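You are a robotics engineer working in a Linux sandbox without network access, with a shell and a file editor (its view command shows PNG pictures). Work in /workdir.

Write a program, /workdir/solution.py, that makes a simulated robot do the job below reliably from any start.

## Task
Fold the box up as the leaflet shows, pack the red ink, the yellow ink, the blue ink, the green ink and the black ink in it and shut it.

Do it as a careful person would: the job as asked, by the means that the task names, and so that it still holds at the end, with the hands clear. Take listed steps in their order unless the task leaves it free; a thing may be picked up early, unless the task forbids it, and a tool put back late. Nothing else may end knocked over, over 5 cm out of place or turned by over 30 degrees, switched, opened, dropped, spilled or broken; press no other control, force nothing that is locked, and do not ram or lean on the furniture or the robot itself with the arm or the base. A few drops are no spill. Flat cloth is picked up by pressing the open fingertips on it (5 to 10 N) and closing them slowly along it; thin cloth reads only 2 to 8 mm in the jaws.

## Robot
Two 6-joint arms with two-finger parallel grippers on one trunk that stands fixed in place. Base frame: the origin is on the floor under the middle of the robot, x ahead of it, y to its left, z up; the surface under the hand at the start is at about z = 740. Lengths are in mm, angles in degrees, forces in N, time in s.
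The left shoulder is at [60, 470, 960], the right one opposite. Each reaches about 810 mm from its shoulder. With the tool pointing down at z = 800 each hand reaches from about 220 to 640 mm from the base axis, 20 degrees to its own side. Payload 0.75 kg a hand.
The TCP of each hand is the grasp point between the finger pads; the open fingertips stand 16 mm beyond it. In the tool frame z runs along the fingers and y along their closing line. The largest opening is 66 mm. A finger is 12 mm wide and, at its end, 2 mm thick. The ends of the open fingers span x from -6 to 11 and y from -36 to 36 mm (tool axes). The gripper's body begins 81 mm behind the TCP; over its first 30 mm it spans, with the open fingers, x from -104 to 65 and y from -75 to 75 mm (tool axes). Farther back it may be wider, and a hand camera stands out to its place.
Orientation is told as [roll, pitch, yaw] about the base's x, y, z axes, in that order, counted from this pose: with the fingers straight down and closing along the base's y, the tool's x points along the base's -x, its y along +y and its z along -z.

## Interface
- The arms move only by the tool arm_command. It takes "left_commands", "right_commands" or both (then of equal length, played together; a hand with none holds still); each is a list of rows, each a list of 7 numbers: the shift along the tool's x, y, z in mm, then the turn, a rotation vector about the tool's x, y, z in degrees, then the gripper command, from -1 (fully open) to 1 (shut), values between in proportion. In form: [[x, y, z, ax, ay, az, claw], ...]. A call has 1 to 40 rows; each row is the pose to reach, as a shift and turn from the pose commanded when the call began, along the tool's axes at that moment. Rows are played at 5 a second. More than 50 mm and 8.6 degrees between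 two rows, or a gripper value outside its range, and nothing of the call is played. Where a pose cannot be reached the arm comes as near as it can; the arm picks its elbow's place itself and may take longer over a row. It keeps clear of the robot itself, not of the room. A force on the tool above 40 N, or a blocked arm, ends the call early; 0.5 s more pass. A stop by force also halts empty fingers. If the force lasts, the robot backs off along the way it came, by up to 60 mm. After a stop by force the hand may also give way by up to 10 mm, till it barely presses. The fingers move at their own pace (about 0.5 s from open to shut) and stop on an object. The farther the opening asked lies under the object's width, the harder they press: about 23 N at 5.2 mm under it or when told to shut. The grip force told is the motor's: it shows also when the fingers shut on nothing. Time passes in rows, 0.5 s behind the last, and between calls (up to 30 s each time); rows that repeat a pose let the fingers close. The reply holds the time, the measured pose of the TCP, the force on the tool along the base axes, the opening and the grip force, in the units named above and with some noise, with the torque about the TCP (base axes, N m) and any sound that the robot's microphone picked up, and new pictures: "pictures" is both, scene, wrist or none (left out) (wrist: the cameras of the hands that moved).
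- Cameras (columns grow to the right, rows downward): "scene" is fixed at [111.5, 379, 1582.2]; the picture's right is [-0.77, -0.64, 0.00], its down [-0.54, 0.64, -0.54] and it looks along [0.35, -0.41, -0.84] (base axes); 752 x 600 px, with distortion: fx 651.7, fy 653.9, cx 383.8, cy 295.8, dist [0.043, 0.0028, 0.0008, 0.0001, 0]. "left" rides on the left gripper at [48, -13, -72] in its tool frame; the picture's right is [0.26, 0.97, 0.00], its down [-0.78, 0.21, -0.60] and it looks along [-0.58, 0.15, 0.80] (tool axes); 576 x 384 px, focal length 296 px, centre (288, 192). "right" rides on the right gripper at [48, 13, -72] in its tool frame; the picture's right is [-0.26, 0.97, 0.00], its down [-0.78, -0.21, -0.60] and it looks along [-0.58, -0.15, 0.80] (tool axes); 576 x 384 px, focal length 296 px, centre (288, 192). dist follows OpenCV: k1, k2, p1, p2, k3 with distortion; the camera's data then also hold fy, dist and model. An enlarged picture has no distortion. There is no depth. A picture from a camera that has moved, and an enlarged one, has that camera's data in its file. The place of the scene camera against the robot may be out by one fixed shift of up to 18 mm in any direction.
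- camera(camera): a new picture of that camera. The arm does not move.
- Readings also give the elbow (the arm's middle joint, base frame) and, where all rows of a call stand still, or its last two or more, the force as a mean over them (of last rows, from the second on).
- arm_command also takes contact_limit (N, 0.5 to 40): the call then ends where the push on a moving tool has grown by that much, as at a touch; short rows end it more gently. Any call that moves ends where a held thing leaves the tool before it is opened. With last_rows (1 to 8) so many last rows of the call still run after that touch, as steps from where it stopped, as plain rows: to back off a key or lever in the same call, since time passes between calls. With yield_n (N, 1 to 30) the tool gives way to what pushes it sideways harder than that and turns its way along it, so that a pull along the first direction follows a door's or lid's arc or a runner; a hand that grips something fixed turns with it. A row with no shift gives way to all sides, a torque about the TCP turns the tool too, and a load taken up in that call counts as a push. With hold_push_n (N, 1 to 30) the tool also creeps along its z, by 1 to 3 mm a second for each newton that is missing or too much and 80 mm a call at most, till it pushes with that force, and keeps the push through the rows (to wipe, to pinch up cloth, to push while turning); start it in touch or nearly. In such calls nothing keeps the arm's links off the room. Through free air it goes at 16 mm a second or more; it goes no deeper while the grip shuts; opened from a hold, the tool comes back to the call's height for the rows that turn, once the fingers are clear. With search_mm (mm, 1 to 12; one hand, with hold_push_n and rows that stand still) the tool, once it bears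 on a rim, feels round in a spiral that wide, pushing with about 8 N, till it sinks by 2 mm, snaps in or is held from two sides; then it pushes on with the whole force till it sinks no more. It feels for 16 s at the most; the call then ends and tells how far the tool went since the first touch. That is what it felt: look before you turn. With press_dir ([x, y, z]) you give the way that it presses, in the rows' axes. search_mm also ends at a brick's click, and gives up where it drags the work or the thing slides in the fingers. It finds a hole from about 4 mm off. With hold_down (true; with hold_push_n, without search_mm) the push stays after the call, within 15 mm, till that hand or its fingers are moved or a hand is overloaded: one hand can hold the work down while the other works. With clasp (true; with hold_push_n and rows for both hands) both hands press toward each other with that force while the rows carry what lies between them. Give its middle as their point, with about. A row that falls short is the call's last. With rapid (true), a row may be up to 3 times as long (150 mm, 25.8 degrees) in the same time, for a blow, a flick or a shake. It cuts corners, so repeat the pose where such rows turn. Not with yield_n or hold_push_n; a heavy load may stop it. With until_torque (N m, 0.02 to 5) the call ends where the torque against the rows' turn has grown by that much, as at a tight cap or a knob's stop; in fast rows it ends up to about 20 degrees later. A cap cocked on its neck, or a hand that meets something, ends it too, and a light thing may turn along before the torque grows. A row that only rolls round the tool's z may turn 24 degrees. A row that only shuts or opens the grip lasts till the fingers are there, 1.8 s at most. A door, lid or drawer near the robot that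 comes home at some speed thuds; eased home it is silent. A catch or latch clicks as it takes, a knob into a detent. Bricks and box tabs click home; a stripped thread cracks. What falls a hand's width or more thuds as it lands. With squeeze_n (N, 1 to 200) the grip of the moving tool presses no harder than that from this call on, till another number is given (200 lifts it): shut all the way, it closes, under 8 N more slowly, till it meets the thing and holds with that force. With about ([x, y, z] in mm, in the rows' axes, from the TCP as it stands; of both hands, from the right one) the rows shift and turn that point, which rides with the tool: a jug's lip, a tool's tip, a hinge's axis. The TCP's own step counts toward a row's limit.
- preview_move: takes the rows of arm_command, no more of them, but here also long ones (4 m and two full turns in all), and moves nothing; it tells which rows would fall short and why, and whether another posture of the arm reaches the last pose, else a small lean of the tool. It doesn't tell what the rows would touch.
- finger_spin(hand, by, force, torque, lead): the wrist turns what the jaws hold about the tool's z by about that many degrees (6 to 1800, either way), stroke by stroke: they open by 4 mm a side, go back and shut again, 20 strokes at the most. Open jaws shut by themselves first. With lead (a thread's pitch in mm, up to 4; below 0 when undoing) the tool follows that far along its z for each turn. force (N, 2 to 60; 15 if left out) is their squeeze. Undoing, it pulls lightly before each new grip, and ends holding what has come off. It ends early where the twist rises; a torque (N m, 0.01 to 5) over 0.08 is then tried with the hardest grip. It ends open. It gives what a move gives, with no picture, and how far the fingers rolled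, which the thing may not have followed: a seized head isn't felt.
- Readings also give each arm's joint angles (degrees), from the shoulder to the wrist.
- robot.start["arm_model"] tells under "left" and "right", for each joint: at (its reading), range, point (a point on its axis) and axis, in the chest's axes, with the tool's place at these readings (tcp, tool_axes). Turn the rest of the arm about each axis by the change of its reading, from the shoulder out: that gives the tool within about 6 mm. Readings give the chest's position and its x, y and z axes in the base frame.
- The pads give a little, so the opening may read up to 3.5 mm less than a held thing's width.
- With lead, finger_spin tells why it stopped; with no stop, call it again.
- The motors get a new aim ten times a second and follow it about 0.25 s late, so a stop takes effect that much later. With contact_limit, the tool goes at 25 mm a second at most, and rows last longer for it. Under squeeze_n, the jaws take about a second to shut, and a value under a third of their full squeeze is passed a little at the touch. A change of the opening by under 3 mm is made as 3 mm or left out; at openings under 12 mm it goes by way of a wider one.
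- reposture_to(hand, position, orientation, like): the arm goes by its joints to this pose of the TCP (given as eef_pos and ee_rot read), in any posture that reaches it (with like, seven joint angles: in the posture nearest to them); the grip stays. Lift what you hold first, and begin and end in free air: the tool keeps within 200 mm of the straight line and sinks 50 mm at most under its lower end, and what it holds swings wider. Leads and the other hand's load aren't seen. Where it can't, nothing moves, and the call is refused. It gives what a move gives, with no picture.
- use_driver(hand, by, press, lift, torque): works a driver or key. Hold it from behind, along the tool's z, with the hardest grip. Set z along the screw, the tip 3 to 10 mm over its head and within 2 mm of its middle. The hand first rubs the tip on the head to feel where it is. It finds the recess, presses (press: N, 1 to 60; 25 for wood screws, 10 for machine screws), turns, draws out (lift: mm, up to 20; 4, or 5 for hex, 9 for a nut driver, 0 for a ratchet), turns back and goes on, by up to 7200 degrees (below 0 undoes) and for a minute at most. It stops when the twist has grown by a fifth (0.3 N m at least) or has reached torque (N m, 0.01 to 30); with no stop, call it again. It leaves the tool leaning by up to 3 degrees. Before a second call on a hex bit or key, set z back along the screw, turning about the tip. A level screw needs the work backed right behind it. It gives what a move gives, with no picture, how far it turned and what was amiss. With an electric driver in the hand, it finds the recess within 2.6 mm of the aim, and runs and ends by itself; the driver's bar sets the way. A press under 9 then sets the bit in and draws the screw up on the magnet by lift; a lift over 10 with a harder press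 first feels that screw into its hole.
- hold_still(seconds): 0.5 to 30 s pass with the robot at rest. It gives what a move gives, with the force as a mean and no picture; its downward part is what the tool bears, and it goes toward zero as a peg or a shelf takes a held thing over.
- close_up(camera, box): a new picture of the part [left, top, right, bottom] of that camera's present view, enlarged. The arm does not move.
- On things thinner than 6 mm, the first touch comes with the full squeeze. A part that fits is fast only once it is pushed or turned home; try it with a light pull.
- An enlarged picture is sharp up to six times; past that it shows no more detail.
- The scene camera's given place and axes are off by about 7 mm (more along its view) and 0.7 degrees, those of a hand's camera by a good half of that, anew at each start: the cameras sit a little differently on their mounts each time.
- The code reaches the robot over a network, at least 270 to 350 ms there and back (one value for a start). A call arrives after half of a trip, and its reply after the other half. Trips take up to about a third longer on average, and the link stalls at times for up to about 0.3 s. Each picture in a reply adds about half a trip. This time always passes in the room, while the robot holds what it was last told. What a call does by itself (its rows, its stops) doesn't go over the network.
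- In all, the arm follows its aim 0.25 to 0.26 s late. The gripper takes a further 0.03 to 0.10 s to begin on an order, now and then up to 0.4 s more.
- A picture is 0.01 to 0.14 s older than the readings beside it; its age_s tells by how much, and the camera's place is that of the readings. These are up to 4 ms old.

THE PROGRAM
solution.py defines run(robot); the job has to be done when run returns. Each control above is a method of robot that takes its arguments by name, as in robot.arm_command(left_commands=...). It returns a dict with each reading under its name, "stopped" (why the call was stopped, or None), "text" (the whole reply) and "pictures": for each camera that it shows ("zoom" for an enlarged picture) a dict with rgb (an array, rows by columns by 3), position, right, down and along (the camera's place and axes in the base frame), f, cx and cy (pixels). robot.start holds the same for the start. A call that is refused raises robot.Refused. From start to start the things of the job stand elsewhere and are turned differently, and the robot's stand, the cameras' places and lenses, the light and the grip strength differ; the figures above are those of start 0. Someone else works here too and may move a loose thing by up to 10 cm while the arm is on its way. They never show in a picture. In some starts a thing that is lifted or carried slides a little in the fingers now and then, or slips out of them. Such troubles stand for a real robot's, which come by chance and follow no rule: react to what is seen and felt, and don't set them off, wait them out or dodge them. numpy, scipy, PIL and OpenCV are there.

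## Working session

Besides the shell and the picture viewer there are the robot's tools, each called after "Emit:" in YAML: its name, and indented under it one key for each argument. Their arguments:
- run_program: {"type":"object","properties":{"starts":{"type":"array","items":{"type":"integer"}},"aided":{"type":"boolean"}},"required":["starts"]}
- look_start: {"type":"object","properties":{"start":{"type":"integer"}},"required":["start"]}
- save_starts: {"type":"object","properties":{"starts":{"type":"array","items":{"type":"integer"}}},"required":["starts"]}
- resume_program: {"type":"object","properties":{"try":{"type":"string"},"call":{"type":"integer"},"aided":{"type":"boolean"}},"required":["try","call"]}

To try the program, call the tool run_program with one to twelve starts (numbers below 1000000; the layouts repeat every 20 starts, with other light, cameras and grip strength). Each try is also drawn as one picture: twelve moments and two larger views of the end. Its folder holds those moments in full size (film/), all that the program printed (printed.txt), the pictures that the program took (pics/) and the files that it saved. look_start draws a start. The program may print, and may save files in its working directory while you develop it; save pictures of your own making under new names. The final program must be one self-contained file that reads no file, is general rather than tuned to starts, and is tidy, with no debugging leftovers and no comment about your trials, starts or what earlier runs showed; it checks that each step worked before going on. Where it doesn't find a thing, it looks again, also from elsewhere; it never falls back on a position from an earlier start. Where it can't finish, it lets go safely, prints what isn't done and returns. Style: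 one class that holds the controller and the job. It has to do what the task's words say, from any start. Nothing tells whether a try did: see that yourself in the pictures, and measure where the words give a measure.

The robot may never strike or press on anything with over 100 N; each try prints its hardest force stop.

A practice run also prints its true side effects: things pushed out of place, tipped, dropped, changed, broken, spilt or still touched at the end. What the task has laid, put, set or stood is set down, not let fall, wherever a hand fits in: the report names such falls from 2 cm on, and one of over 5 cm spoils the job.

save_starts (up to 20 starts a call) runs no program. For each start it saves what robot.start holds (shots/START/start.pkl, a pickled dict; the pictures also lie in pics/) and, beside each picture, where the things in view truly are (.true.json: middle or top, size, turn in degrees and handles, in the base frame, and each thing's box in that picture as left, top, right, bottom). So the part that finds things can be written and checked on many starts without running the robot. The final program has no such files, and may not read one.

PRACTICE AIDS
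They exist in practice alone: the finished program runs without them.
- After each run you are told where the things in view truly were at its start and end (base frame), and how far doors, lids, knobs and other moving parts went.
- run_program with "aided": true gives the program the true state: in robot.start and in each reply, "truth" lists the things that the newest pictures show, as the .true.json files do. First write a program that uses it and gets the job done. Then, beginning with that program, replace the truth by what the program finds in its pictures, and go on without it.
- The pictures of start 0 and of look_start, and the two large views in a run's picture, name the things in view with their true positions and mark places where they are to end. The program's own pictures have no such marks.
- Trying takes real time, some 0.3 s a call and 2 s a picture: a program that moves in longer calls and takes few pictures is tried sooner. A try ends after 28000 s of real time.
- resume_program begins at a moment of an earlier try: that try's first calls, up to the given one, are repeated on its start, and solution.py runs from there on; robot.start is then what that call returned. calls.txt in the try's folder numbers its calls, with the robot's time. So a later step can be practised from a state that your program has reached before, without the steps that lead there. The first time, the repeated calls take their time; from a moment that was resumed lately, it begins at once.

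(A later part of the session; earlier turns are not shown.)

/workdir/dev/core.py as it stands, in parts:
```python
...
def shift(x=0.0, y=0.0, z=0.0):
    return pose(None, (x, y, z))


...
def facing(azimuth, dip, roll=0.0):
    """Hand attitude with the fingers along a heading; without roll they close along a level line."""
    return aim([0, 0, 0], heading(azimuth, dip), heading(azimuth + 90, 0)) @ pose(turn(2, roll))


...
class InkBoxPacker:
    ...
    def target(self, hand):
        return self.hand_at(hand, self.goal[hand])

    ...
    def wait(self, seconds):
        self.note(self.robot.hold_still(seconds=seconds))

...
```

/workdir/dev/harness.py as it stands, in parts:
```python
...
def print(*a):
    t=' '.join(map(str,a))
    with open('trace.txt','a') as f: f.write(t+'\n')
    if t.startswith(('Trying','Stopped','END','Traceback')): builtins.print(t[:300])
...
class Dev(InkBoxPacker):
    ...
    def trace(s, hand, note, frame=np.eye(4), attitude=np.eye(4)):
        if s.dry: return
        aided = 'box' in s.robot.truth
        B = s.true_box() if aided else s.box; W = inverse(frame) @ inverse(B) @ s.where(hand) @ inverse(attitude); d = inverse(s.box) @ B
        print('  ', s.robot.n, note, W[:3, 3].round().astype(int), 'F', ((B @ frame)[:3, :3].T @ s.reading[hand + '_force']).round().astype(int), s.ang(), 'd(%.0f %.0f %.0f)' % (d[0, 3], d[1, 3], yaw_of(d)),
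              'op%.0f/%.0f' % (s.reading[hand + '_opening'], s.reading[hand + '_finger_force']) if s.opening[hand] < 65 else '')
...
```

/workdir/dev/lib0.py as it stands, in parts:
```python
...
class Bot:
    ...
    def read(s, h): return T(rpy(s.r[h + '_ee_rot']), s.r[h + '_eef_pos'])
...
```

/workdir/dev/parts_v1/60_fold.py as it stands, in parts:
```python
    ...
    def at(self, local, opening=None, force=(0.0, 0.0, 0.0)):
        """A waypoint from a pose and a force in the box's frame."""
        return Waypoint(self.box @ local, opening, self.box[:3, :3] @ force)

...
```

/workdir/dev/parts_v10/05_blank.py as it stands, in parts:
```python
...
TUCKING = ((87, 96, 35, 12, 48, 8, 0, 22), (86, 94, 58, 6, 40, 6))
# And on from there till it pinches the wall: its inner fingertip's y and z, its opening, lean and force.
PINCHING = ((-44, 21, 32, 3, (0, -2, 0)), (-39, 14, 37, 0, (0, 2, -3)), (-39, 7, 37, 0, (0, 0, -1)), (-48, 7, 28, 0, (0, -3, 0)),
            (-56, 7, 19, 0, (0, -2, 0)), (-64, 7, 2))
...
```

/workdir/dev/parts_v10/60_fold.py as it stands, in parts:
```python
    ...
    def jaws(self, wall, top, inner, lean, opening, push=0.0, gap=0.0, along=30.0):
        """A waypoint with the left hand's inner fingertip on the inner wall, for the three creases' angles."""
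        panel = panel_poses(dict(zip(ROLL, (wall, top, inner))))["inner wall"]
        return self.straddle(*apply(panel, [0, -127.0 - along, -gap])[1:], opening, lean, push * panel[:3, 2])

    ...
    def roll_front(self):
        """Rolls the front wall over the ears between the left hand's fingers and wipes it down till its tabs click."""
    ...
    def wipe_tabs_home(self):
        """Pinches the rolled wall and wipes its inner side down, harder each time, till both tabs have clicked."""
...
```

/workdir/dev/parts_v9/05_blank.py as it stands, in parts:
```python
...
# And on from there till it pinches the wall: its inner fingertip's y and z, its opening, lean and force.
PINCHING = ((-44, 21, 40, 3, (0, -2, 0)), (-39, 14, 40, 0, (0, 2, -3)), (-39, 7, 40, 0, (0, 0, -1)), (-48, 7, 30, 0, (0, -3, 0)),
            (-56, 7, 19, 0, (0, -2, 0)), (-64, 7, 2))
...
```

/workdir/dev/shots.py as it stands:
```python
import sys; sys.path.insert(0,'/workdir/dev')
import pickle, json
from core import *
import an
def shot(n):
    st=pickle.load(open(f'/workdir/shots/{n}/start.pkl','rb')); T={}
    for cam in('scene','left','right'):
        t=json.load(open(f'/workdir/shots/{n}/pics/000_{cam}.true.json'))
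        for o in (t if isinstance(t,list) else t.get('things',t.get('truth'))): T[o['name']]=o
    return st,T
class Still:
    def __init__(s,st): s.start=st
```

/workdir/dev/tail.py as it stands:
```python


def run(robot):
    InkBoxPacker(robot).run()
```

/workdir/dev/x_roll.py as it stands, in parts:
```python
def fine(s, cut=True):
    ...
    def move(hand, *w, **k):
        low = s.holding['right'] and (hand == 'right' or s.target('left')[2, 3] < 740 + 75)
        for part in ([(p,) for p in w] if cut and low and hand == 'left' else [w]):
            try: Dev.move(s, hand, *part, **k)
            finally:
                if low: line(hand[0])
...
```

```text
Trying to roll the front wall in till it clicks: stopped in row 6 (left hand): the held thing left the tool; the commanded pose is now the measured one
Trying to roll the front wall in till it clicks: stopped in row 2 (left hand): the held thing left the tool; the commanded pose is now the measured one
Trying to roll the front wall in till it clicks: stopped in row 7 (left hand): the force on the tool passed its limit at 40 N (the readings are from after the stop); the commanded pose is now the measured one
Trying to roll the front wall in till it clicks: stopped in row 4 (left hand): the force on the tool passed its limit at 40 N (the readings are from after the stop); the commanded pose is now the measured one
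Stopped: could not roll the front wall in till it clicks. Not done: roll the front wall in till it clicks; raise the back wall; fold the near wing in; fold the far wing in; fold the flap; pack the red ink; pack the yellow ink; pack the blue ink; pack the green ink; pack the black ink; shut the lid.

start 219: the program ran to its end; ended at 1497 s after 782 calls; force stops 0; side effects: none; picture: runs/073_start219/film.png
truly, at the start (base frame, mm): box middle [395.0, -249.0, 741.0], turned 148.0 degrees; red ink middle [504.0, 146.0, 750.0], turned -26.0 degrees; box inside top [394.0, -250.0, 743.0], turned 148.0 degrees; yellow ink middle [341.0, 79.0, 750.0], turned -69.0 degrees; blue ink middle [448.0, 7.0, 750.0], turned 58.0 degrees; green ink middle [300.0, 179.0, 750.0], turned -94.0 degrees; black ink middle [524.0, -28.0, 750.0], turned -118.0 degrees; box right side middle [296.0, -188.0, 741.0], turned to 0.0 degrees (shut 90.0, open 0.0); box front wall middle [445.0, -167.0, 741.0], turned to -0.0 degrees (shut 90.0, open 0.0); box right front ear middle [347.0, -105.0, 741.0], turned to -0.0 degrees (shut 90.0, open 0.0); box back wall middle [345.0, -330.0, 741.0], turned to -0.0 degrees (shut 90.0, open 0.0); box right back ear middle [247.0, -269.0, 741.0], turned to 0.0 degrees (shut 90.0, open 0.0); box wall top middle [459.0, -144.0, 741.0], turned to -0.0 degrees (shut 90.0, open 0.0); box inner wall middle [473.0, -121.0, 741.0], turned to -0.0 degrees (shut 90.0, open 0.0); box left side middle [493.0, -309.0, 741.0], turned to 0.0 degrees (shut 90.0, open 0.0); box left front ear middle [544.0, -226.0, 741.0], turned to -0.0 degrees (shut 90.0, open 0.0)
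truly, at the end (base frame, mm): box middle [363.0, -80.0, 741.0], turned -179.0 degrees; box inside top [363.0, -82.0, 743.0], turned -179.0 degrees; box back wall middle [365.0, -153.0, 766.0], turned to 87.5 degrees (shut 90.0, open 0.0); box right back ear middle [300.0, -150.0, 766.0], turned to 89.5 degrees (shut 90.0, open 0.0); box lid middle [364.0, -87.0, 787.0], turned to 94.9 degrees (shut 90.0, open 0.0); box right lid wing middle [276.0, -86.0, 768.0], turned to 87.8 degrees (shut 90.0, open 0.0); box right side middle [272.0, -82.0, 766.0], turned to 89.7 degrees (shut 90.0, open 0.0); box left lid wing middle [451.0, -83.0, 768.0], turned to 88.6 degrees (shut 90.0, open 0.0); box left side middle [455.0, -78.0, 766.0], turned to 89.7 degrees (shut 90.0, open 0.0)
truly, parts that move: box right side turns from 90 (shut) to 0 (open) degrees: 0 at the start, 0 to 141.8 on the way, 89.7 at the end; box front wall turns from 90 (shut) to 0 (open) degrees: -0 at the start, -0.1 to 90.5 on the way, 89.5 at the end; box right front ear turns from 90 (shut) to 0 (open) degrees: -0 at the start, -15.5 to 142.6 on the way, 89.6 at the end; box back wall turns from 90 (shut) to 0 (open) degrees: -0 at the start, -0.6 to 90.5 on the way, 87.5 at the end; box right back ear turns from 90 (shut) to 0 (open) degrees: 0 at the start, -15.3 to 154.6 on the way, 89.5 at the end; box wall top turns from 90 (shut) to 0 (open) degrees: -0 at the start, -0.6 to 96.5 on the way, 81.5 at the end; box inner wall turns from 90 (shut) to 0 (open) degrees: -0 at the start, -0.7 to 104.7 on the way, 97.6 at the end; box left side turns from 90 (shut) to 0 (open) degrees: 0 at the start, 0 to 137.6 on the way, 89.7 at the end

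start 220: the program ran to its end; ended at 1474 s after 746 calls; force stops 2, the hardest at 40 N; side effects: none; picture: runs/073_start220/film.png
truly, at the start (base frame, mm): box middle [421.0, -100.0, 741.0], turned 155.0 degrees; red ink middle [296.0, 247.0, 750.0], turned -162.0 degrees; box inside top [421.0, -102.0, 743.0], turned 155.0 degrees; yellow ink middle [378.0, 156.0, 750.0], turned 130.0 degrees; blue ink middle [463.0, 159.0, 750.0], turned -46.0 degrees; green ink middle [456.0, 235.0, 750.0], turned 123.0 degrees; black ink middle [619.0, 200.0, 750.0], turned -156.0 degrees; box right side middle [317.0, -50.0, 741.0], turned to 0.0 degrees (shut 90.0, open 0.0); box right back ear middle [276.0, -137.0, 741.0], turned to 0.0 degrees (shut 90.0, open 0.0); box back wall middle [380.0, -187.0, 741.0], turned to -0.0 degrees (shut 90.0, open 0.0); box right front ear middle [359.0, 37.0, 741.0], turned to -0.0 degrees (shut 90.0, open 0.0); box front wall middle [463.0, -14.0, 741.0], turned to -0.0 degrees (shut 90.0, open 0.0); box right lid wing middle [245.0, -226.0, 741.0], turned to 0.0 degrees (shut 90.0, open 0.0); box lid middle [341.0, -268.0, 741.0], turned to -0.0 degrees (shut 90.0, open 0.0); box wall top middle [474.0, 11.0, 741.0], turned to -0.0 degrees (shut 90.0, open 0.0); box left side middle [526.0, -150.0, 741.0], turned to 0.0 degrees (shut 90.0, open 0.0)
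truly, at the end (base frame, mm): box middle [373.0, -73.0, 741.0], turned -178.0 degrees; box inside top [373.0, -75.0, 743.0], turned -178.0 degrees; box back wall middle [376.0, -146.0, 766.0], turned to 87.6 degrees (shut 90.0, open 0.0); box right back ear middle [311.0, -144.0, 766.0], turned to 89.8 degrees (shut 90.0, open 0.0); box left back ear middle [440.0, -139.0, 766.0], turned to 89.8 degrees (shut 90.0, open 0.0); box lid middle [373.0, -80.0, 787.0], turned to 94.5 degrees (shut 90.0, open 0.0); box right lid wing middle [286.0, -82.0, 769.0], turned to 87.8 degrees (shut 90.0, open 0.0); box right side middle [281.0, -77.0, 766.0], turned to 89.6 degrees (shut 90.0, open 0.0); box left lid wing middle [461.0, -74.0, 769.0], turned to 87.8 degrees (shut 90.0, open 0.0)
truly, parts that move: box right side turns from 90 (shut) to 0 (open) degrees: 0 at the start, 0 to 140.5 on the way, 89.6 at the end; box right back ear turns from 90 (shut) to 0 (open) degrees: 0 at the start, -12.3 to 152.2 on the way, 89.8 at the end; box back wall turns from 90 (shut) to 0 (open) degrees: -0 at the start, -0.7 to 90.5 on the way, 87.6 at the end; box right front ear turns from 90 (shut) to 0 (open) degrees: -0 at the start, -12.3 to 144.4 on the way, 89.6 at the end; box front wall turns from 90 (shut) to 0 (open) degrees: -0 at the start, -0.1 to 90.5 on the way, 89.5 at the end; box right lid wing turns from 90 (shut) to 0 (open) degrees: 0 at the start, -0.3 to 144.2 on the way, 87.8 at the end; box lid turns from 90 (shut) to 0 (open) degrees: -0 at the start, -11 to 94.5 on the way, 94.5 at the end; box wall top turns from 90 (shut) to 0 (open) degrees: -0 at the start, -0.3 to 94.5 on the way, 81.3 at the end
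Trying to roll the front wall in till it clicks: stopped in row 2 (left hand): the force on the tool passed its limit at 40 N (the readings are from after the stop); the commanded pose is now the measured one
Trying to pack the black ink: stopped in row 4 (left hand): the held thing left the tool; the commanded pose is now the measured one

start 224: the program ran to its end; ended at 1270 s after 665 calls; force stops 0; side effects: none; picture: runs/073_start224/film.png
truly, at the start (base frame, mm): box middle [429.0, -182.0, 741.0], turned 179.0 degrees; red ink middle [392.0, 164.0, 750.0], turned 130.0 degrees; box inside top [429.0, -184.0, 743.0], turned 179.0 degrees; yellow ink middle [282.0, 188.0, 750.0], turned 66.0 degrees; blue ink middle [524.0, 110.0, 750.0], turned -58.0 degrees; green ink middle [303.0, 55.0, 750.0], turned 103.0 degrees; black ink middle [390.0, 72.0, 750.0], turned -116.0 degrees; box inner wall middle [431.0, -32.0, 741.0], turned to 0.0 degrees (shut 90.0, open 0.0); box right side middle [314.0, -181.0, 741.0], turned to 0.0 degrees (shut 90.0, open 0.0); box wall top middle [431.0, -59.0, 741.0], turned to -0.0 degrees (shut 90.0, open 0.0); box right front ear middle [315.0, -83.0, 741.0], turned to -0.0 degrees (shut 90.0, open 0.0); box right back ear middle [313.0, -276.0, 741.0], turned to 0.0 degrees (shut 90.0, open 0.0); box front wall middle [431.0, -86.0, 741.0], turned to -0.0 degrees (shut 90.0, open 0.0); box back wall middle [428.0, -278.0, 741.0], turned to -0.0 degrees (shut 90.0, open 0.0); box left front ear middle [546.0, -86.0, 741.0], turned to -0.0 degrees (shut 90.0, open 0.0); box right lid wing middle [322.0, -370.0, 741.0], turned to 0.0 degrees (shut 90.0, open 0.0)
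truly, at the end (base frame, mm): box middle [369.0, -76.0, 741.0], turned -180.0 degrees; box inside top [369.0, -78.0, 743.0], turned -180.0 degrees; box back wall middle [369.0, -149.0, 766.0], turned to 87.4 degrees (shut 90.0, open 0.0); box right back ear middle [304.0, -145.0, 766.0], turned to 89.4 degrees (shut 90.0, open 0.0); box lid middle [369.0, -83.0, 788.0], turned to 93.4 degrees (shut 90.0, open 0.0); box right lid wing middle [281.0, -81.0, 770.0], turned to 87.8 degrees (shut 90.0, open 0.0); box right side middle [277.0, -77.0, 766.0], turned to 89.5 degrees (shut 90.0, open 0.0); box left lid wing middle [456.0, -80.0, 770.0], turned to 88.4 degrees (shut 90.0, open 0.0); box left side middle [460.0, -76.0, 766.0], turned to 89.6 degrees (shut 90.0, open 0.0)
truly, parts that move: box inner wall turns from 90 (shut) to 0 (open) degrees: 0 at the start, -0.9 to 108.5 on the way, 96.3 at the end; box right side turns from 90 (shut) to 0 (open) degrees: 0 at the start, 0 to 138.9 on the way, 89.5 at the end; box wall top turns from 90 (shut) to 0 (open) degrees: -0 at the start, -1.3 to 97.7 on the way, 82.7 at the end; box right front ear turns from 90 (shut) to 0 (open) degrees: -0 at the start, -9 to 144.4 on the way, 89.6 at the end; box right back ear turns from 90 (shut) to 0 (open) degrees: 0 at the start, -9 to 151 on the way, 89.4 at the end; box front wall turns from 90 (shut) to 0 (open) degrees: -0 at the start, -0.1 to 90.5 on the way, 89.4 at the end; box back wall turns from 90 (shut) to 0 (open) degrees: -0 at the start, -0.7 to 90.5 on the way, 87.4 at the end; box left front ear turns from 90 (shut) to 0 (open) degrees: -0 at the start, -7.1 to 144 on the way, 89.6 at the end

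start 225: the program ran to its end; ended at 1318 s after 698 calls; force stops 0; side effects: none; picture: runs/073_start225/film.png
truly, at the start (base frame, mm): box middle [466.0, -205.0, 741.0], turned 173.0 degrees; red ink middle [316.0, 10.0, 750.0], turned -113.0 degrees; box inside top [466.0, -207.0, 743.0], turned 173.0 degrees; yellow ink middle [635.0, 45.0, 750.0], turned 78.0 degrees; blue ink middle [423.0, 27.0, 750.0], turned -112.0 degrees; green ink middle [360.0, 119.0, 750.0], turned -123.0 degrees; black ink middle [519.0, 68.0, 750.0], turned 98.0 degrees; box right front ear middle [364.0, -94.0, 741.0], turned to -0.0 degrees (shut 90.0, open 0.0); box inner wall middle [485.0, -56.0, 741.0], turned to 0.0 degrees (shut 90.0, open 0.0); box right side middle [352.0, -191.0, 741.0], turned to 0.0 degrees (shut 90.0, open 0.0); box wall top middle [481.0, -83.0, 741.0], turned to -0.0 degrees (shut 90.0, open 0.0); box front wall middle [478.0, -110.0, 741.0], turned to -0.0 degrees (shut 90.0, open 0.0); box right back ear middle [340.0, -285.0, 741.0], turned to 0.0 degrees (shut 90.0, open 0.0); box back wall middle [455.0, -300.0, 741.0], turned to -0.0 degrees (shut 90.0, open 0.0); box right lid wing middle [339.0, -380.0, 741.0], turned to 0.0 degrees (shut 90.0, open 0.0); box left front ear middle [593.0, -123.0, 741.0], turned to -0.0 degrees (shut 90.0, open 0.0)
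truly, at the end (base frame, mm): box middle [363.0, -78.0, 741.0], turned -179.0 degrees; box back wall middle [363.0, -150.0, 766.0], turned to 87.6 degrees (shut 90.0, open 0.0); box right back ear middle [299.0, -147.0, 766.0], turned to 89.7 degrees (shut 90.0, open 0.0); box lid middle [363.0, -85.0, 787.0], turned to 94.6 degrees (shut 90.0, open 0.0); box right lid wing middle [275.0, -83.0, 769.0], turned to 87.8 degrees (shut 90.0, open 0.0); box right side middle [271.0, -79.0, 766.0], turned to 89.6 degrees (shut 90.0, open 0.0); box left lid wing middle [450.0, -82.0, 769.0], turned to 89.0 degrees (shut 90.0, open 0.0); box left side middle [454.0, -77.0, 766.0], turned to 89.6 degrees (shut 90.0, open 0.0)
truly, parts that move: box right front ear turns from 90 (shut) to 0 (open) degrees: -0 at the start, -10.8 to 144.7 on the way, 89.6 at the end; box inner wall turns from 90 (shut) to 0 (open) degrees: 0 at the start, -0.6 to 108.2 on the way, 97.5 at the end; box right side turns from 90 (shut) to 0 (open) degrees: 0 at the start, 0 to 139.7 on the way, 89.6 at the end; box wall top turns from 90 (shut) to 0 (open) degrees: -0 at the start, -0.5 to 97 on the way, 81.5 at the end; box front wall turns from 90 (shut) to 0 (open) degrees: -0 at the start, -0.1 to 90.5 on the way, 89.5 at the end; box right back ear turns from 90 (shut) to 0 (open) degrees: 0 at the start, -10.8 to 152.8 on the way, 89.7 at the end; box back wall turns from 90 (shut) to 0 (open) degrees: -0 at the start, -0.7 to 90.5 on the way, 87.6 at the end; box right lid wing turns from 90 (shut) to 0 (open) degrees: 0 at the start, -0.3 to 144 on the way, 87.8 at the end

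start 227: the program ran to its end; ended at 1434 s after 755 calls; force stops 0; side effects: none; picture: runs/073_start227/film.png
truly, at the start (base frame, mm): box middle [391.0, -185.0, 741.0], turned -165.0 degrees; red ink middle [510.0, 48.0, 750.0], turned -94.0 degrees; box inside top [392.0, -186.0, 743.0], turned -165.0 degrees; yellow ink middle [519.0, 167.0, 750.0], turned 17.0 degrees; blue ink middle [447.0, 61.0, 750.0], turned 88.0 degrees; green ink middle [654.0, 96.0, 750.0], turned -165.0 degrees; box front wall middle [366.0, -92.0, 741.0], turned to -0.0 degrees (shut 90.0, open 0.0); box wall top middle [358.0, -66.0, 741.0], turned to -0.0 degrees (shut 90.0, open 0.0); box inner wall middle [351.0, -40.0, 741.0], turned to 0.0 degrees (shut 90.0, open 0.0); box right front ear middle [254.0, -121.0, 741.0], turned to -0.0 degrees (shut 90.0, open 0.0); box right side middle [280.0, -215.0, 741.0], turned to 0.0 degrees (shut 90.0, open 0.0); box left front ear middle [477.0, -60.0, 741.0], turned to -0.0 degrees (shut 90.0, open 0.0); box left side middle [503.0, -154.0, 741.0], turned to 0.0 degrees (shut 90.0, open 0.0); box back wall middle [417.0, -277.0, 741.0], turned to -0.0 degrees (shut 90.0, open 0.0); box right back ear middle [305.0, -307.0, 741.0], turned to 0.0 degrees (shut 90.0, open 0.0); box left back ear middle [528.0, -246.0, 741.0], turned to 0.0 degrees (shut 90.0, open 0.0)
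truly, at the end (base frame, mm): box middle [367.0, -74.0, 741.0], turned -178.0 degrees; box inside top [367.0, -76.0, 743.0], turned -178.0 degrees; box back wall middle [369.0, -146.0, 766.0], turned to 87.5 degrees (shut 90.0, open 0.0); box right back ear middle [304.0, -144.0, 766.0], turned to 89.4 degrees (shut 90.0, open 0.0); box lid middle [367.0, -81.0, 787.0], turned to 94.5 degrees (shut 90.0, open 0.0); box right lid wing middle [279.0, -81.0, 769.0], turned to 87.8 degrees (shut 90.0, open 0.0); box right side middle [275.0, -77.0, 766.0], turned to 89.6 degrees (shut 90.0, open 0.0)
truly, parts that move: box front wall turns from 90 (shut) to 0 (open) degrees: -0 at the start, -0.3 to 90.4 on the way, 89.5 at the end; box wall top turns from 90 (shut) to 0 (open) degrees: -0 at the start, -0.5 to 97.3 on the way, 81.9 at the end; box inner wall turns from 90 (shut) to 0 (open) degrees: 0 at the start, 0 to 109 on the way, 97.1 at the end; box right front ear turns from 90 (shut) to 0 (open) degrees: -0 at the start, -9.1 to 141.9 on the way, 89.6 at the end; box right side turns from 90 (shut) to 0 (open) degrees: 0 at the start, 0 to 138.9 on the way, 89.6 at the end; box left front ear turns from 90 (shut) to 0 (open) degrees: -0 at the start, -5.7 to 146 on the way, 89.6 at the end; box left side turns from 90 (shut) to 0 (open) degrees: 0 at the start, 0 to 137.2 on the way, 89.6 at the end; box back wall turns from 90 (shut) to 0 (open) degrees: -0 at the start, -1 to 90.5 on the way, 87.5 at the end
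Trying to pack the blue ink: the blue ink was missed
```

Emit:
save_starts:
  starts: [212,214,216,218,220]

```text
shots/212: start.pkl, pics/000_scene.true.json, pics/000_right.true.json, pics/000_left.true.json
shots/214: start.pkl, pics/000_scene.true.json, pics/000_right.true.json, pics/000_left.true.json
shots/216: start.pkl, pics/000_scene.true.json, pics/000_right.true.json, pics/000_left.true.json
shots/218: start.pkl, pics/000_scene.true.json, pics/000_right.true.json, pics/000_left.true.json
shots/220: start.pkl, pics/000_scene.true.json, pics/000_right.true.json, pics/000_left.true.json
```

```bash
cd /workdir/dev; cat replay.py; ls /workdir/runs/073_start218 | head -20; grep -n "stopped\|click" /workdir/runs/073_start218/calls.txt | cut -c1-200 | head -20; sed -n 500,503p /workdir/runs/073_start218/calls.txt | cut -c1-400
```

```text
"""replay.py RUN_START NPICS : replays a final-build run's pictures offline through the dev build; writes checkpoints to replay_RUN/"""
import sys,os,glob,json,pickle; sys.path.insert(0,'/workdir/dev')
import shots, lg
from core import *
from PIL import Image
d=lg.folder(sys.argv[1]); st=pickle.load(open(f"/workdir/shots/{sys.argv[1].split('_')[1]}/start.pkl",'rb')); st.pop('truth',None)
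calls=[l.split() for l in open(d+'/calls.txt')]; piccalls=[int(c[0]) for c in calls if c[3] in('camera','close_up')]
P=[f for f in sorted(glob.glob(d+'/pics/*.png')) if '/000_' not in f]; assert len(P)==len(piccalls),(len(P),len(piccalls))
out='/workdir/dev/replay_'+sys.argv[1]; os.makedirs(out,exist_ok=True); os.chdir(out); open('trace.txt','w')
ns={'__name__':'sol','RESUME':None}; exec(open('/workdir/dev/core.py').read()+open('/workdir/dev/harness.py').read(),ns); Dev=ns['Dev']
class Fake:
    class Refused(Exception): pass
    start=st; k=0
    def reading(s,tcps={}):
        r={'text':'','stopped':None,'time_s':float(calls[piccalls[max(s.k-1,0)]-1][1]),'pictures':{}}
        for h in HANDS:
            q=j.goal[h]; T=j.links(h,q)[2]
            if h in tcps: T=tcps[h]; q=j.solve_joints(h,T,q)
            r[h+'_eef_pos']=T[:3,3].tolist(); r[h+'_ee_rot']=Rotation.from_matrix(T[:3,:3]@np.diag([-1.,1,-1])).as_euler('xyz',degrees=True).tolist()
            r[h+'_joint angles']=np.insert(q*JOINT_SIGN[h],2,0).tolist(); r[h+'_opening']=41. if j.holding[h]=='wall' else float(j.opening[h]); r[h+'_force']=[0,0,0]; r[h+'_finger_force']=0
        return r
    def arm_command(s,**k): return s.reading()
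    hold_still=reposture_to=arm_command
    def pic(s,name):
        f=P[s.k]
        if not f.endswith(name+'.png') or piccalls[s.k]>int(sys.argv[2]): print('end at',f,name); raise KeyboardInterrupt
        spy.n=piccalls[s.k]-1; s.k+=1; p=json.load(open(f[:-3]+'json')); p['rgb']=np.array(Image.open(f).convert('RGB'))
        r=s.reading({name:j.camera_pose(p)@inverse(mount0[name])} if name in HANDS else {}); r['pictures']={name:p}; return r
    def camera(s,camera): return s.pic(camera)
    def close_up(s,camera,box): return s.pic('zoom')
spy=ns['Spy'](Fake()); j=Dev(spy); spy.job=j; j._tr=0; mount0=dict(j.mount)
lb=Dev.log_box
def log_box(s,*a): lb(s,*a); ns['print']('      ',{ns['SHORT'][k]:round(v) for k,v in a[1].items()})
Dev.log_box=log_box
pb=Dev.place_box
def place_box(s,b): pb(s,b); s.ck()
Dev.place_box=place_box
try: j.run()
except KeyboardInterrupt: pass
pickle.dump((spy.log,spy.fits),open('log.pkl','wb'))
calls.txt
film
film.png
pics
printed.txt
solution.py
500 991.0 s camera
501 991.5 s camera
502 992.0 s close_up
503 994.0 s arm_command
```

```bash
cd /workdir/dev; python build.py dev; for s in 212 214 216 218 220; do (timeout 280 python replay.py 73_$s 640 > /tmp/rp_$s.txt 2>&1 &) ; done; sleep 45; for s in 212 214 216 218 220; do echo == $s; tail -n 2 /tmp/rp_$s.txt; grep -n -A14 "roll the front" replay_73_$s/trace.txt | cut -c1-160 | head -n 22; done; nproc
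```

```text
== 212
Trying to put the red ink aside: the red ink was missed
end at /workdir/runs/073_start212/pics/097_left.png right
== 214
== 216
Trying to put the blue ink aside: the blue ink was missed
end at /workdir/runs/073_start216/pics/090_right.png left
== 218
Trying to put the red ink aside: the red ink was missed
end at /workdir/runs/073_start218/pics/097_left.png right
== 220
2
```

```bash
cd /workdir/dev; grep -n "def begin" -A6 harness.py; grep -n "was missed" -B12 -A6 parts/70_pack.py | head -60; for s in 214 220; do echo == $s; tail -n 2 /tmp/rp_$s.txt; grep -n -A14 "roll the front" replay_73_$s/trace.txt | cut -c1-160 | head -n 22; done
```

```text
41:    def begin(s, what):
42-        s.robot.tag = what; s.ck(); print('==', s.robot.n, 't%.0f' % s.reading['time_s'], what)
43-        s.robot.troubles = getattr(s.robot.job, '_tr', 0) + (what == 'find the box again'); s._tr = s.robot.troubles
44-        if STOP and what.startswith(STOP) or s._tr > MAXTR or s.reading['time_s'] > MAXT: raise KeyboardInterrupt
45-    def vary(s, *options):
46-        v = options[int(abs(s.shoulder['left'][0] * 1000) + sum(p[0] for p in s.inks.values()) / 3) % len(options)]; print('   vary', v); return v
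47-    def log(s, *a):
86-                break
87-        else:
88-            raise GiveUp(f"the {colour} ink is not where it was seen")
89-        take[:2, 3] = self.inks[colour][:2]
90-        path = self.carrying_path(take[:3, 3], put[:3, 3])
91-        over_take, over_put = pose(take[:3, :3], path[0]), pose(put[:3, :3], path[-1])
92-        opening = FULL_OPEN if clearance(self.obstacles(colour), take, hand_shape(FULL_OPEN), 9.0) > 6.0 else 55.0
93-        self.move(hand, Waypoint(shift(z=12) @ over_take, opening), shift(z=30) @ take, take, step=12)
94-        self.grip(hand, 0, 5)
95-        self.trace(hand, "took")
96-        try:
97-            if not self.has_pot(hand):
98:                raise GiveUp(f"the {colour} ink was missed")
99-            self.move(hand, over_take, step=12)
100-            self.glide(hand, path[1:-1], over_put)
101-            self.check_arrival(hand)
102-            if not self.has_pot(hand):
103-                raise GiveUp(f"the {colour} ink has slipped")
104-            self.set_down(hand, put)
== 214
== 220
108:== 370 t738 roll the front wall in till it clicks
109-   379 see q0.87 (341 -94 180) 
110-       {'fw': 43, 'wt': 33, 'iw': 1, 'ns': 82, 'nfe': 83, 'nbe': 91, 'fs': 82, 'ffe': 85, 'fbe': 90}
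111-   388 see q0.90 (341 -94 180) 
112-       {'fw': 44, 'wt': 32, 'iw': -1, 'ns': 82, 'nfe': 83, 'nbe': 90, 'fs': 81, 'ffe': 86, 'fbe': 90}
113-   391 pressed [ 48 -76  38] F [0 0 0]  d(0 0 0) op50/0
114-   393 rolled [ 48 -70  22] F [0 0 0]  d(0 0 0) op40/0
115-   398 pinched [ 48 -65   7] F [0 0 0]  d(0 0 0) op41/0
116-   412 see q0.89 (342 -98 180) fw:45 iw:31
117-       {'fw': 45, 'wt': 44, 'iw': 31, 'ns': 82, 'nfe': 80, 'nbe': 89, 'fs': 82, 'ffe': 86, 'fbe': 90}
118:== 412 t824 roll the front wall in till it clicks
```

```bash
cd /workdir/runs; cat > /tmp/cs.py <<'E'
import sys
for s in sys.argv[1:]:
    C=[l.split() for l in open(f'/workdir/runs/073_start{s}/calls.txt')]
    T=[float(c[1]) for c in C]; K=[c[3][0].upper() if c[3]!='close_up' else 'z' for c in C]
    D=[0]+[b-a for a,b in zip(T,T[1:])]
    I=[i for i in range(300,len(C)) if K[i]=='H' and 3.1<D[i]<4.2]
    i=I[0]; j=i
    out=[]
    n=int(60 if s not in('218','212') else 150)
    print(s, 'from', C[i-2][0], ' '.join((f'[{C[k][0]}]' if int(C[k][0])%10==0 else '')+f'{K[k]}{D[k]:.1f}' if K[k] in 'AHR' else '.' for k in range(i-2,i+n)))
E
python /tmp/cs.py 213 215 217 219 224 225 227 214 216 220 212 218; sed -n '/def roll_front/,/def raise_lid/p' /workdir/solution.py
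```

```text
213 from 527 A3.7 A2.1 H3.8 [530]A1.8 A1.4 A3.5 A2.5 A1.0 H1.9 A1.3 H1.8 A1.1 H1.8 [540]A1.4 A1.9 A1.5 A1.9 A1.5 A1.9 H1.3 . . . [550]A1.7 A3.9 A1.5 A1.2 H1.4 . . . A2.6 A1.5 [560]H1.4 . . A1.9 H1.4 . . A1.5 A2.8 A1.6 [570]A2.3 A3.1 A2.3 A3.3 H7.8 A4.2 H1.4 . . A1.7 [580]A3.8 H1.4 . . A2.9 A1.8 A7.1 H12.9 A3.7
215 from 463 A4.0 A2.0 H3.8 A1.7 A1.7 A3.4 A2.4 [470]A1.2 H1.8 A1.3 H1.8 A1.1 H1.8 A1.4 A1.9 A1.4 A1.8 [480]A1.5 A1.8 H1.3 . . . A4.6 A1.0 A1.2 H1.3 . . . A2.6 A1.5 H1.3 . . A2.0 H1.3 . . A1.4 A2.6 A1.6 A2.3 A3.1 A2.2 A3.3 H7.8 [510]A4.3 H1.4 . . A1.7 A3.8 H1.3 . . A2.8 [520]A1.9 A6.9 H12.8 A3.6 A2.9
217 from 441 A3.8 A2.2 H3.8 A2.0 A1.4 A4.1 A2.6 A1.1 H1.9 [450]A1.3 H1.9 A1.4 A1.9 A1.5 A2.0 A1.5 A1.9 H1.4 . . . A4.7 A1.0 A1.4 H1.4 . . . A2.8 [470]A1.5 H1.4 . . A2.4 H1.4 . . A1.4 A2.6 [480]A1.9 A2.3 A3.0 A2.4 A3.4 H7.9 A4.3 H1.4 . . [490]A1.7 A4.1 H1.4 . . A2.9 A2.0 A6.9 H12.9 A3.8 [500]A2.9 H1.4 .
219 from 527 A3.5 A2.1 H3.9 [530]A1.9 A1.8 A3.5 A2.4 A1.3 H1.9 A1.4 H1.9 A1.1 H1.8 [540]A1.6 A1.9 A1.5 A2.0 A1.5 A1.9 H1.4 . . . [550]A1.9 A4.0 A1.5 A1.3 H1.5 . . . A2.7 A1.6 [560]H1.3 . . A2.3 H1.3 . . A1.4 A2.7 A1.7 [570]A2.4 A3.1 A2.4 A3.2 H7.9 A4.4 H1.4 . . A1.8 [580]A4.1 H1.3 . . A2.8 A2.1 A6.9 H13.0 A3.7
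224 from 416 A3.7 A2.1 H3.8 A1.6 [420]A1.2 A3.5 A2.4 A1.5 H1.8 A1.2 H1.8 A1.3 A1.8 A1.4 [430]A1.8 A1.5 A1.8 H1.3 . . . A4.5 A1.0 A1.3 [440]H1.3 . . . A2.6 A1.4 H1.4 . . A1.9 [450]H1.3 . . A1.3 A2.4 A1.7 A2.4 A3.0 A2.4 A3.2 [460]H7.8 A4.3 H1.3 . . A1.5 A3.9 H1.3 . . [470]A2.7 A1.8 A6.9 H12.8 A3.6 A2.9 H1.3 .
225 from 446 A4.0 A2.0 H3.8 A1.8 [450]A1.3 A3.4 A2.6 A1.0 H1.8 A1.2 H1.8 A1.0 H1.7 A1.5 [460]A1.8 A1.4 A1.8 A1.4 A1.8 H1.3 . . . A1.7 [470]A3.8 A1.1 A1.2 H1.2 . . . A2.5 A1.4 H1.3 . . A2.1 H1.3 . . A1.3 A2.4 A1.6 A2.2 [490]A3.0 A2.3 A3.2 H7.8 A4.2 H1.3 . . A1.7 A4.0 [500]H1.3 . . A2.8 A1.8 A6.9 H12.8 A3.8
227 from 473 A4.0 A2.1 H3.8 A1.9 A1.2 A3.5 A2.5 [480]A1.6 H1.9 A1.2 H1.9 A1.1 H1.9 A1.4 A1.9 A1.4 A1.9 [490]A1.4 A1.9 H1.3 . . . A4.7 A1.3 A1.2 H1.4 . . . A2.6 A1.5 H1.3 . . A2.0 H1.4 . . A1.4 A2.7 A1.7 A2.2 A3.1 A2.3 A3.4 H7.9 [520]A4.3 H1.3 . . A1.6 A3.9 H1.3 . . A2.8 [530]A1.8 A7.0 H12.8 A3.7 A2.8
214 from 429 A3.4 [430]A2.1 H3.9 A2.0 A1.6 A1.1 A1.9 A2.6 R1.1 A1.0 A1.8 [440]A3.5 R1.1 A1.2 A5.3 A1.3 A3.7 A4.1 A4.1 H1.3 . . . . . A3.2 A4.5 A1.3 H1.3 . . . A2.0 A1.9 A1.0 A1.3 A4.1 A1.6 H1.4 . . [470]A2.1 A3.7 A2.4 H3.9 A2.0 A1.5 A3.5 A2.4 A1.7 H1.9 [480]A1.2 H1.8 A1.1 H1.9 A1.5 A1.7 A1.5 A1.8 A1.6 A1.8 [490]H1.3
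216 from 450 [450]A3.4 A2.0 H3.8 A1.9 A1.5 A1.0 A1.6 A2.8 R1.2 A1.2 [460]A1.9 A3.5 R1.0 A1.2 A5.3 A1.2 A3.6 A4.1 A4.2 H1.4 . . . . . A3.0 A4.5 A1.2 H1.3 . . . A2.0 A1.8 A1.0 A1.3 A4.1 A1.6 H1.3 . . A1.9 A3.2 A2.1 H3.8 A1.8 A1.4 A3.6 A2.7 A1.1 [500]H1.8 A1.3 H1.8 A1.0 H1.8 A1.0 H1.9 A1.6 A1.9 A1.4 [510]A1.8 A1.5
220 from 390 [390]A3.5 A2.2 H3.9 A2.0 A1.5 A1.1 A1.7 A2.6 R1.2 A1.1 [400]A1.9 A3.5 R1.1 A1.3 A5.4 A1.3 A3.8 A4.2 A4.1 H1.4 . . . . . A3.0 A4.5 A1.4 H1.5 . . . A2.0 A1.8 A1.1 A1.3 A4.1 A1.8 H1.3 . . A2.0 A3.2 A2.1 H4.0 A2.1 A1.2 A3.5 A1.7 A3.3 [440]R1.1 A1.2 A1.0 H2.0 A1.1 A1.9 A1.2 A1.9 A1.8 A1.9 [450]H1.4 .
212 from 454 A3.9 A2.0 H3.8 A1.9 A1.2 A3.6 [460]A1.0 A1.9 A3.0 R1.1 A1.0 A1.8 A3.5 R1.1 A1.2 A5.3 [470]A1.3 A3.2 A4.1 A4.0 H1.3 . . . . . [480]A3.1 A4.7 A1.2 H1.4 . . . A2.0 A1.8 A1.0 [490]A1.2 A4.1 A1.6 H1.4 . . A1.9 A2.2 A2.1 H3.8 [500]A2.0 A2.0 A1.4 A1.0 A1.8 A3.1 R1.0 A1.1 A1.9 A3.4 [510]R1.1 A1.2 A5.3 A1.2 A3.5 A4.1 A4.0 H1.4 . . . . . A3.1 A4.5 A1.2 H1.3 . . . [530]A2.0 A1.9 A1.0 A1.3 A4.1 A1.7 H1.3 . . A1.9 [540]A1.9 A2.0 H3.8 A2.1 A1.3 A3.4 A2.5 A1.0 H1.8 A1.2 [550]H1.9 A1.0 H1.9 A1.1 H1.8 A2.3 A1.5 A1.0 H1.8 A1.2 [560]H1.8 A1.1 H1.8 A1.0 H1.8 A2.3 A1.5 A1.0 H1.8 A1.3 [570]H1.8 A1.0 H1.8 A1.1 H1.8 A1.6 A1.8 A1.5 A1.8 A1.4 [580]A1.9 H1.3 . . . A4.6 A1.5 A1.3 H1.3 . . . A2.6 A1.4 H1.4 . . A1.9 H1.4 . . A1.4 A2.6 A1.8 A2.3 A3.0
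218 from 427 A3.5 A2.2 H3.8 [430]A2.1 A2.0 A2.4 A1.1 A2.8 A3.1 R1.1 A1.0 A1.9 A3.2 [440]R1.1 A1.3 A5.3 A1.3 A3.5 A4.1 A4.1 H1.3 . . . . . A3.3 A4.5 A1.2 H1.4 . . . [460]A2.1 A1.8 A1.1 A1.3 A4.1 A1.7 H1.3 . . A2.0 [470]A1.9 A2.1 H3.9 A1.9 A2.2 A1.2 A1.1 A2.3 A3.1 R1.1 [480]A1.2 A1.8 A3.5 R1.1 A1.3 A5.2 A1.3 A3.5 A4.1 A4.1 [490]H1.3 . . . . . A3.0 A4.5 A1.3 H1.3 . . . A2.0 A1.9 A1.0 A1.4 A4.1 A1.6 H1.4 . . A2.0 A2.9 A3.0 H3.9 A1.8 A1.3 A3.6 A1.8 [520]A3.0 R1.2 A1.0 A1.1 H1.9 A1.1 A1.8 A1.2 A1.9 A1.7 [530]A1.9 H1.4 . . . A5.8 R1.1 A1.3 A1.3 H1.3 . . . A2.1 A2.0 A1.1 A1.3 A4.2 A1.7 H1.3 . . A2.0 A2.9 A2.4 H3.9 A2.5 A1.4 A3.4 A1.9 [560]A3.2 R1.2 A1.1 A1.0 H1.9 A1.3 H1.8 A1.1 H1.8 A1.0 [570]H1.9 A2.4 A1.5 A1.1 H1.9 A1.3 H1.8 A1.1 H1.8
    def roll_front(self):
        """Rolls the front wall over the ears between the left hand's fingers and wipes it down till its tabs click."""
        self.hold_for_front("roll")
        self.lean_on("right", (0, -4, -18))
        wall, top, inner = (self.angles.get(name, 0.0) for name in ROLL)
        way = [w for w in RAISING if sum(w[:3]) > wall + top + inner + 8 or w[0] > 82]
        if inner > 30:
            way = [(angle, top, inner + 3, 26, 44, 5, 1, 20) for angle in np.linspace(wall, 90, 5)]
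        self.meet_inner_wall(*way[0][3:5])
        self.move("left", *[self.jaws(*w) for w in way], step=6)
        # Pressed close to its crease, the inner wall takes the wall's top down on the ears and does not give way itself.
        self.move("left", *[self.jaws(*w[:2], max(w[2], inner), *w[3:]) for w in PRESSING], step=3)
        self.trace("left", "pressed")
        self.wait(3)
        self.move("left", *[self.jaws(*w[:2], max(w[2], inner), *w[3:]) for w in TUCKING], step=6)
        self.trace("left", "rolled")
        # The outer finger keeps the box from sliding forward while the right hand makes room.
        self.move("left", self.straddle(-51, 22, 25, 3, (0, -4, -3)), step=4)
        attitude, self.holding["right"] = facing(275, 48, 90), (0, 62)
        self.move("right", self.target("right"), *[self.at(shift(0, y, z) @ attitude) for y, z in ((40, 15), (62, 12), (62, 5))],
                  self.at(shift(0, 62, 5) @ attitude, None, (0, 0, -9)), step=10)
        self.wipe_tabs_home()
        if not self.clicks:
            self.lean_on("right", (0, 0, -9))
            self.move("left", self.straddle(-12, 14, FULL_OPEN), step=5)
            self.holding["left"] = "astride"
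            self.angles.update(zip(ROLL, (50.0, 38.0, 60.0)))
        self.let_go("left")
        self.let_go("right")
        self.find_box("front wall", *([] if self.clicks else ["inner wall"]))
        if self.angles["front wall"] < 80:
            self.clicks, self.set_creases = 0, set()

    def wipe_tabs_home(self):
        """Pinches the rolled wall and wipes its inner side down, harder each time, till both tabs have clicked."""
        self.holding["left"], grasp = "wall", [self.straddle(*w) for w in PINCHING]
        for _ in range(4):
            with suppress(Stopped):
                self.move("left", *grasp, step=5)
                self.lean_on("right", (0, 0, -3))
                self.wait(1)
                self.trace("left", "pinched")
                if self.reading["left_opening"] > 18:
                    return
                for force in (10, 16, 22):
                    if self.clicks < 2:
                        self.move("left", self.straddle(-67, 5, 2, 0, (0, -5, -force)))
                        self.wait(1)
                        self.trace("left", f"wiped {force}")
            if self.clicks < 2:
                self.move("left", self.straddle(-67, 5, 2), self.straddle(-58, 7, 20), self.straddle(-58, 14, 20), step=5)
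            if self.clicks >= 2:
                return
            if "left" in self.adrift:
                self.anchor("left")
            grasp = [self.straddle(-66, 14, 2)]

    # ---------------------------------------------------------------- folding the lid

    def carry_box(self, goal, tilt=0.0):
        """The waypoint at which the left hand, pinching the front wall, has the box at this pose, tipped forward by `tilt`."""
        return Waypoint(goal @ hinge([0, -73, 0], 0, tilt) @ self.wall_grip, None, (0.0, 0.0, -5.0))

    def hold_tray(self):
        """Pinches the front wall with the left hand and draws the box to the station for the lid."""
        if self.holding["left"] != "wall":
            if self.angles.get("back wall", 0.0) < 15:
                self.stand_by()
            if not self.at_ease("left", self.straddle(-57, 10, 24).pose) and not self.lies_at("lid", 35.0) and len(self.packed) < len(INKS):
                self.drag(self.station("lid"), [{"right": (0, 20)}])
            self.travel("left", self.raised("left", self.straddle(-57, 10, 24).pose, 75), 24)
            self.check_box()
            self.move("left", self.straddle(-57, 58, 24), self.straddle(-57, 10, 24), step=10)
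            self.holding["left"] = "wall"
            self.move("left", *[self.straddle(-67.5, 10, 0)] * 3, step=5)
            if not 4.0 < self.reading["left_opening"] < 15.0:
                raise GiveUp("the left hand has missed the front wall")
            self.find_box()
        self.wall_grip = inverse(self.box) @ self.target("left")
        if not self.lies_at("lid", 8.0):
            self.move("left", self.carry_box(self.station("lid")), step=8)
            self.place_box(self.station("lid"))
            self.find_box()
            self.wall_grip = inverse(self.box) @ self.target("left")
        self.move("left", self.carry_box(self.box))

    def raise_lid(self):
```

```bash
cd /workdir/dev; cat > /tmp/e.py <<'E'
def sub(f,a,b):
    s=open('parts/'+f).read(); assert s.count(a)==1,(f,a,s.count(a)); open('parts/'+f,'w').write(s.replace(a,b))
sub('05_blank.py','((-44, 21, 32, 3, (0, -2, 0)), (-39, 14, 37, 0, (0, 2, -3)), (-39, 7, 37, 0, (0, 0, -1)), (-48, 7, 28, 0, (0, -3, 0)),','((-44, 21, 40, 3, (0, -2, 0)), (-39, 14, 40, 0, (0, 2, -3)), (-39, 7, 40, 0, (0, 0, -1)), (-48, 7, 30, 0, (0, -3, 0)),')
s=open('parts/60_fold.py').read(); i=s.index('        self.wait(3)\n'); k=s.index('        self.wipe_tabs_home()\n')
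s=s[:i]+'''        # That press holds the box on the table while the right hand makes room.
        attitude, self.holding["right"] = facing(275, 48, 90), (0, 62)
        self.move("right", self.target("right"), *[self.at(shift(0, y, z) @ attitude) for y, z in ((40, 15), (62, 12), (62, 5))],
                  self.at(shift(0, 62, 5) @ attitude, None, (0, 0, -15)), step=10)
        self.move("left", *[self.jaws(*w[:2], max(w[2], inner), *w[3:]) for w in TUCKING], step=6)
        self.trace("left", "rolled")
'''+s[k:]
open('parts/60_fold.py','w').write(s)
E
python /tmp/e.py; cat > mkx.sh <<'E'
cat x_common.py > x_roll.py; cat >> x_roll.py <<EE
def experiment(s):
    fine(s, $3)
    meet = s.meet_inner_wall
    def m(*a):
        meet(*a); s.box = s.box @ shift(0, $1, $2)
    s.meet_inner_wall = m
    s.roll_front()
    print('clicks', s.clicks)
EE
python build.py x_roll.py 64_200 445; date
E
bash mkx.sh -4 -2 False
```

```text
resume 064_start200 call 445
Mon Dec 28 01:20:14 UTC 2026
```

Emit:
resume_program:
  try: "064_start200"
  call: 445
  aided: true

```text
start 200: the program ran to its end; ended at 909 s after 23 calls; force stops 1, the hardest at 40 N; side effects: inkbox is still touched; inkbox inner is still touched; picture: runs/075_start200/film.png
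truly, at the start (base frame, mm): box middle [421.0, -100.0, 741.0], turned 155.0 degrees; red ink middle [296.0, 247.0, 750.0], turned -162.0 degrees; box inside top [421.0, -102.0, 743.0], turned 155.0 degrees; yellow ink middle [378.0, 156.0, 750.0], turned 130.0 degrees; blue ink middle [463.0, 159.0, 750.0], turned -46.0 degrees; green ink middle [456.0, 235.0, 750.0], turned 123.0 degrees; black ink middle [619.0, 200.0, 750.0], turned -156.0 degrees; box right side middle [317.0, -50.0, 741.0], turned to 0.0 degrees (shut 90.0, open 0.0); box right front ear middle [359.0, 37.0, 741.0], turned to -0.0 degrees (shut 90.0, open 0.0); box right back ear middle [276.0, -137.0, 741.0], turned to 0.0 degrees (shut 90.0, open 0.0); box front wall middle [463.0, -14.0, 741.0], turned to -0.0 degrees (shut 90.0, open 0.0); box back wall middle [380.0, -187.0, 741.0], turned to -0.0 degrees (shut 90.0, open 0.0); box wall top middle [474.0, 11.0, 741.0], turned to -0.0 degrees (shut 90.0, open 0.0); box inner wall middle [486.0, 35.0, 741.0], turned to -0.0 degrees (shut 90.0, open 0.0); box left side middle [526.0, -150.0, 741.0], turned to 0.0 degrees (shut 90.0, open 0.0); box right lid wing middle [245.0, -226.0, 741.0], turned to 0.0 degrees (shut 90.0, open 0.0)
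truly, at the end (base frame, mm): box middle [348.0, -94.0, 741.0], turned -179.0 degrees; box inside top [348.0, -96.0, 743.0], turned -179.0 degrees; yellow ink middle [378.0, 156.0, 750.0], turned 130.0 degrees; blue ink middle [463.0, 159.0, 750.0], turned -46.0 degrees; green ink middle [456.0, 235.0, 750.0], turned 123.0 degrees; black ink middle [619.0, 200.0, 750.0], turned -156.0 degrees; box back wall middle [350.0, -190.0, 741.0], turned to 0.1 degrees (shut 90.0, open 0.0); box right front ear middle [283.0, -30.0, 768.0], turned to 95.6 degrees (shut 90.0, open 0.0); box wall top middle [347.0, -26.0, 791.0], turned to 58.1 degrees (shut 90.0, open 0.0); box inner wall middle [348.0, -52.0, 792.0], turned to 35.2 degrees (shut 90.0, open 0.0); box front wall middle [347.0, -23.0, 766.0], turned to 90.2 degrees (shut 90.0, open 0.0); box left back ear middle [416.0, -162.0, 768.0], turned to 88.7 degrees (shut 90.0, open 0.0); box right back ear middle [282.0, -164.0, 768.0], turned to 89.4 degrees (shut 90.0, open 0.0); box right side middle [254.0, -96.0, 766.0], turned to 84.3 degrees (shut 90.0, open 0.0); box left side middle [442.0, -93.0, 766.0], turned to 84.0 degrees (shut 90.0, open 0.0); box left front ear middle [413.0, -29.0, 768.0], turned to 96.6 degrees (shut 90.0, open 0.0)
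truly, parts that move: box right side turns from 90 (shut) to 0 (open) degrees: 0 at the start, 0 to 84.4 on the way, 84.3 at the end; box right front ear turns from 90 (shut) to 0 (open) degrees: -0 at the start, -0 to 100.3 on the way, 95.6 at the end; box right back ear turns from 90 (shut) to 0 (open) degrees: 0 at the start, 0 to 89.4 on the way, 89.4 at the end; box front wall turns from 90 (shut) to 0 (open) degrees: -0 at the start, -0 to 91.6 on the way, 90.2 at the end; box back wall turns from 90 (shut) to 0 (open) degrees: -0 at the start, -0 to 0.1 on the way, 0.1 at the end; box wall top turns from 90 (shut) to 0 (open) degrees: -0 at the start, -0 to 58.1 on the way, 58.1 at the end; box inner wall turns from 90 (shut) to 0 (open) degrees: -0 at the start, -0 to 38.7 on the way, 35.2 at the end; box left side turns from 90 (shut) to 0 (open) degrees: 0 at the start, 0 to 84.2 on the way, 84 at the end
Traceback (most recent call last):
  File "solution.py", line 1895, in run
    try: experiment(job)
         ~~~~~~~~~~^^^^^
  File "solution.py", line 1927, in experiment
    s.roll_front()
    ~~~~~~~~~~~~^^
  File "solution.py", line 1314, in roll_front
    self.move("left", *[self.jaws(*w[:2], m
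END t909 468
```

```bash
tail -n +7 $(ls -d /workdir/runs/0*|tail -1)/trace.txt
```

```text
   458 r in [-201  149] out [-202  150] F [ 3 -4] op66/0 | 43 27 6 | sides 82 81 ears 85 86 d(0 -0 1) tilt 0 R [22  4] 23
   463 see q0.86 (340 -99 181)  e(1 -0 -0)  | 
   464 l in [-127   63] out [-160   44] F [-8  1] op38/0 | 43 27 6 | sides 82 81 ears 85 86 d(-1 0 0) tilt 0 R [22  4] 23
   465 l in [-60  64] out [-107   45] F [-10   7] op51/1 | 90 43 10 | sides 82 81 ears 95 96 d(-1 4 0) tilt 0 R [22  4] 22
   466 l in [-56  57] out [-104   41] F [-19  25] op50/0 | 92 50 33 | sides 82 82 ears 100 98 d(-1 4 0) tilt 0 R [22  4] 22
   467 r in [-55  55] out [-104   38] F [-12  23] op51/1 | 91 54 39 | sides 84 84 ears 100 99 d(-1 4 0) tilt 0 R [58  4] 17
   ! 468 ['stopped in row 5 (left hand): the force on the tool passed its limit at 40 N (the readings are from after the ']
   468 l in [-52  54] out [-91  46] F [10  4] op40/0 | 91 58 36 | sides 84 84 ears 99 99 d(-1 4 0) tilt 0 R [58  5] 5
Traceback (most recent call last):
  File "solution.py", line 1895, in run
    try: experiment(job)
         ~~~~~~~~~~^^^^^
  File "solution.py", line 1927, in experiment
    s.roll_front()
    ~~~~~~~~~~~~^^
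  File "solution.py", line 1314, in roll_front
    self.move("left", *[self.jaws(*w[:2], max(w[2], inner), *w[3:]) for w in TUCKING], step=6)
    ~~~~~~~~~^^^^^^^^^^^^^^^^^^^^^^^^^^^^^^^^^^^^^^^^^^^^^^^^^^^^^^^^^^^^^^^^^^^^^^^^^^^^^^^^^
  File "solution.py", line 1917, in move
    try: Dev.move(s, hand, *part, **k)
         ~~~~~~~~^^^^^^^^^^^^^^^^^^^^^
  File "solution.py", line 466, in move
    return self.play({hand: self.plan(hand, waypoints, step)}, **options)
           ~~~~~~~~~^^^^^^^^^^^^^^^^^^^^^^^^^^^^^^^^^^^^^^^^^^^^^^^^^^^^^
  File "solution.py", line 463, in play
    raise Stopped(self.reading["stopped"] or "a row fell short")
<run_path>.Stopped: stopped in row 5 (left hand): the force on the tool passed its limit at 40 N (the readings are from after the stop); the commanded pose is now the measured one

END t909 468
```

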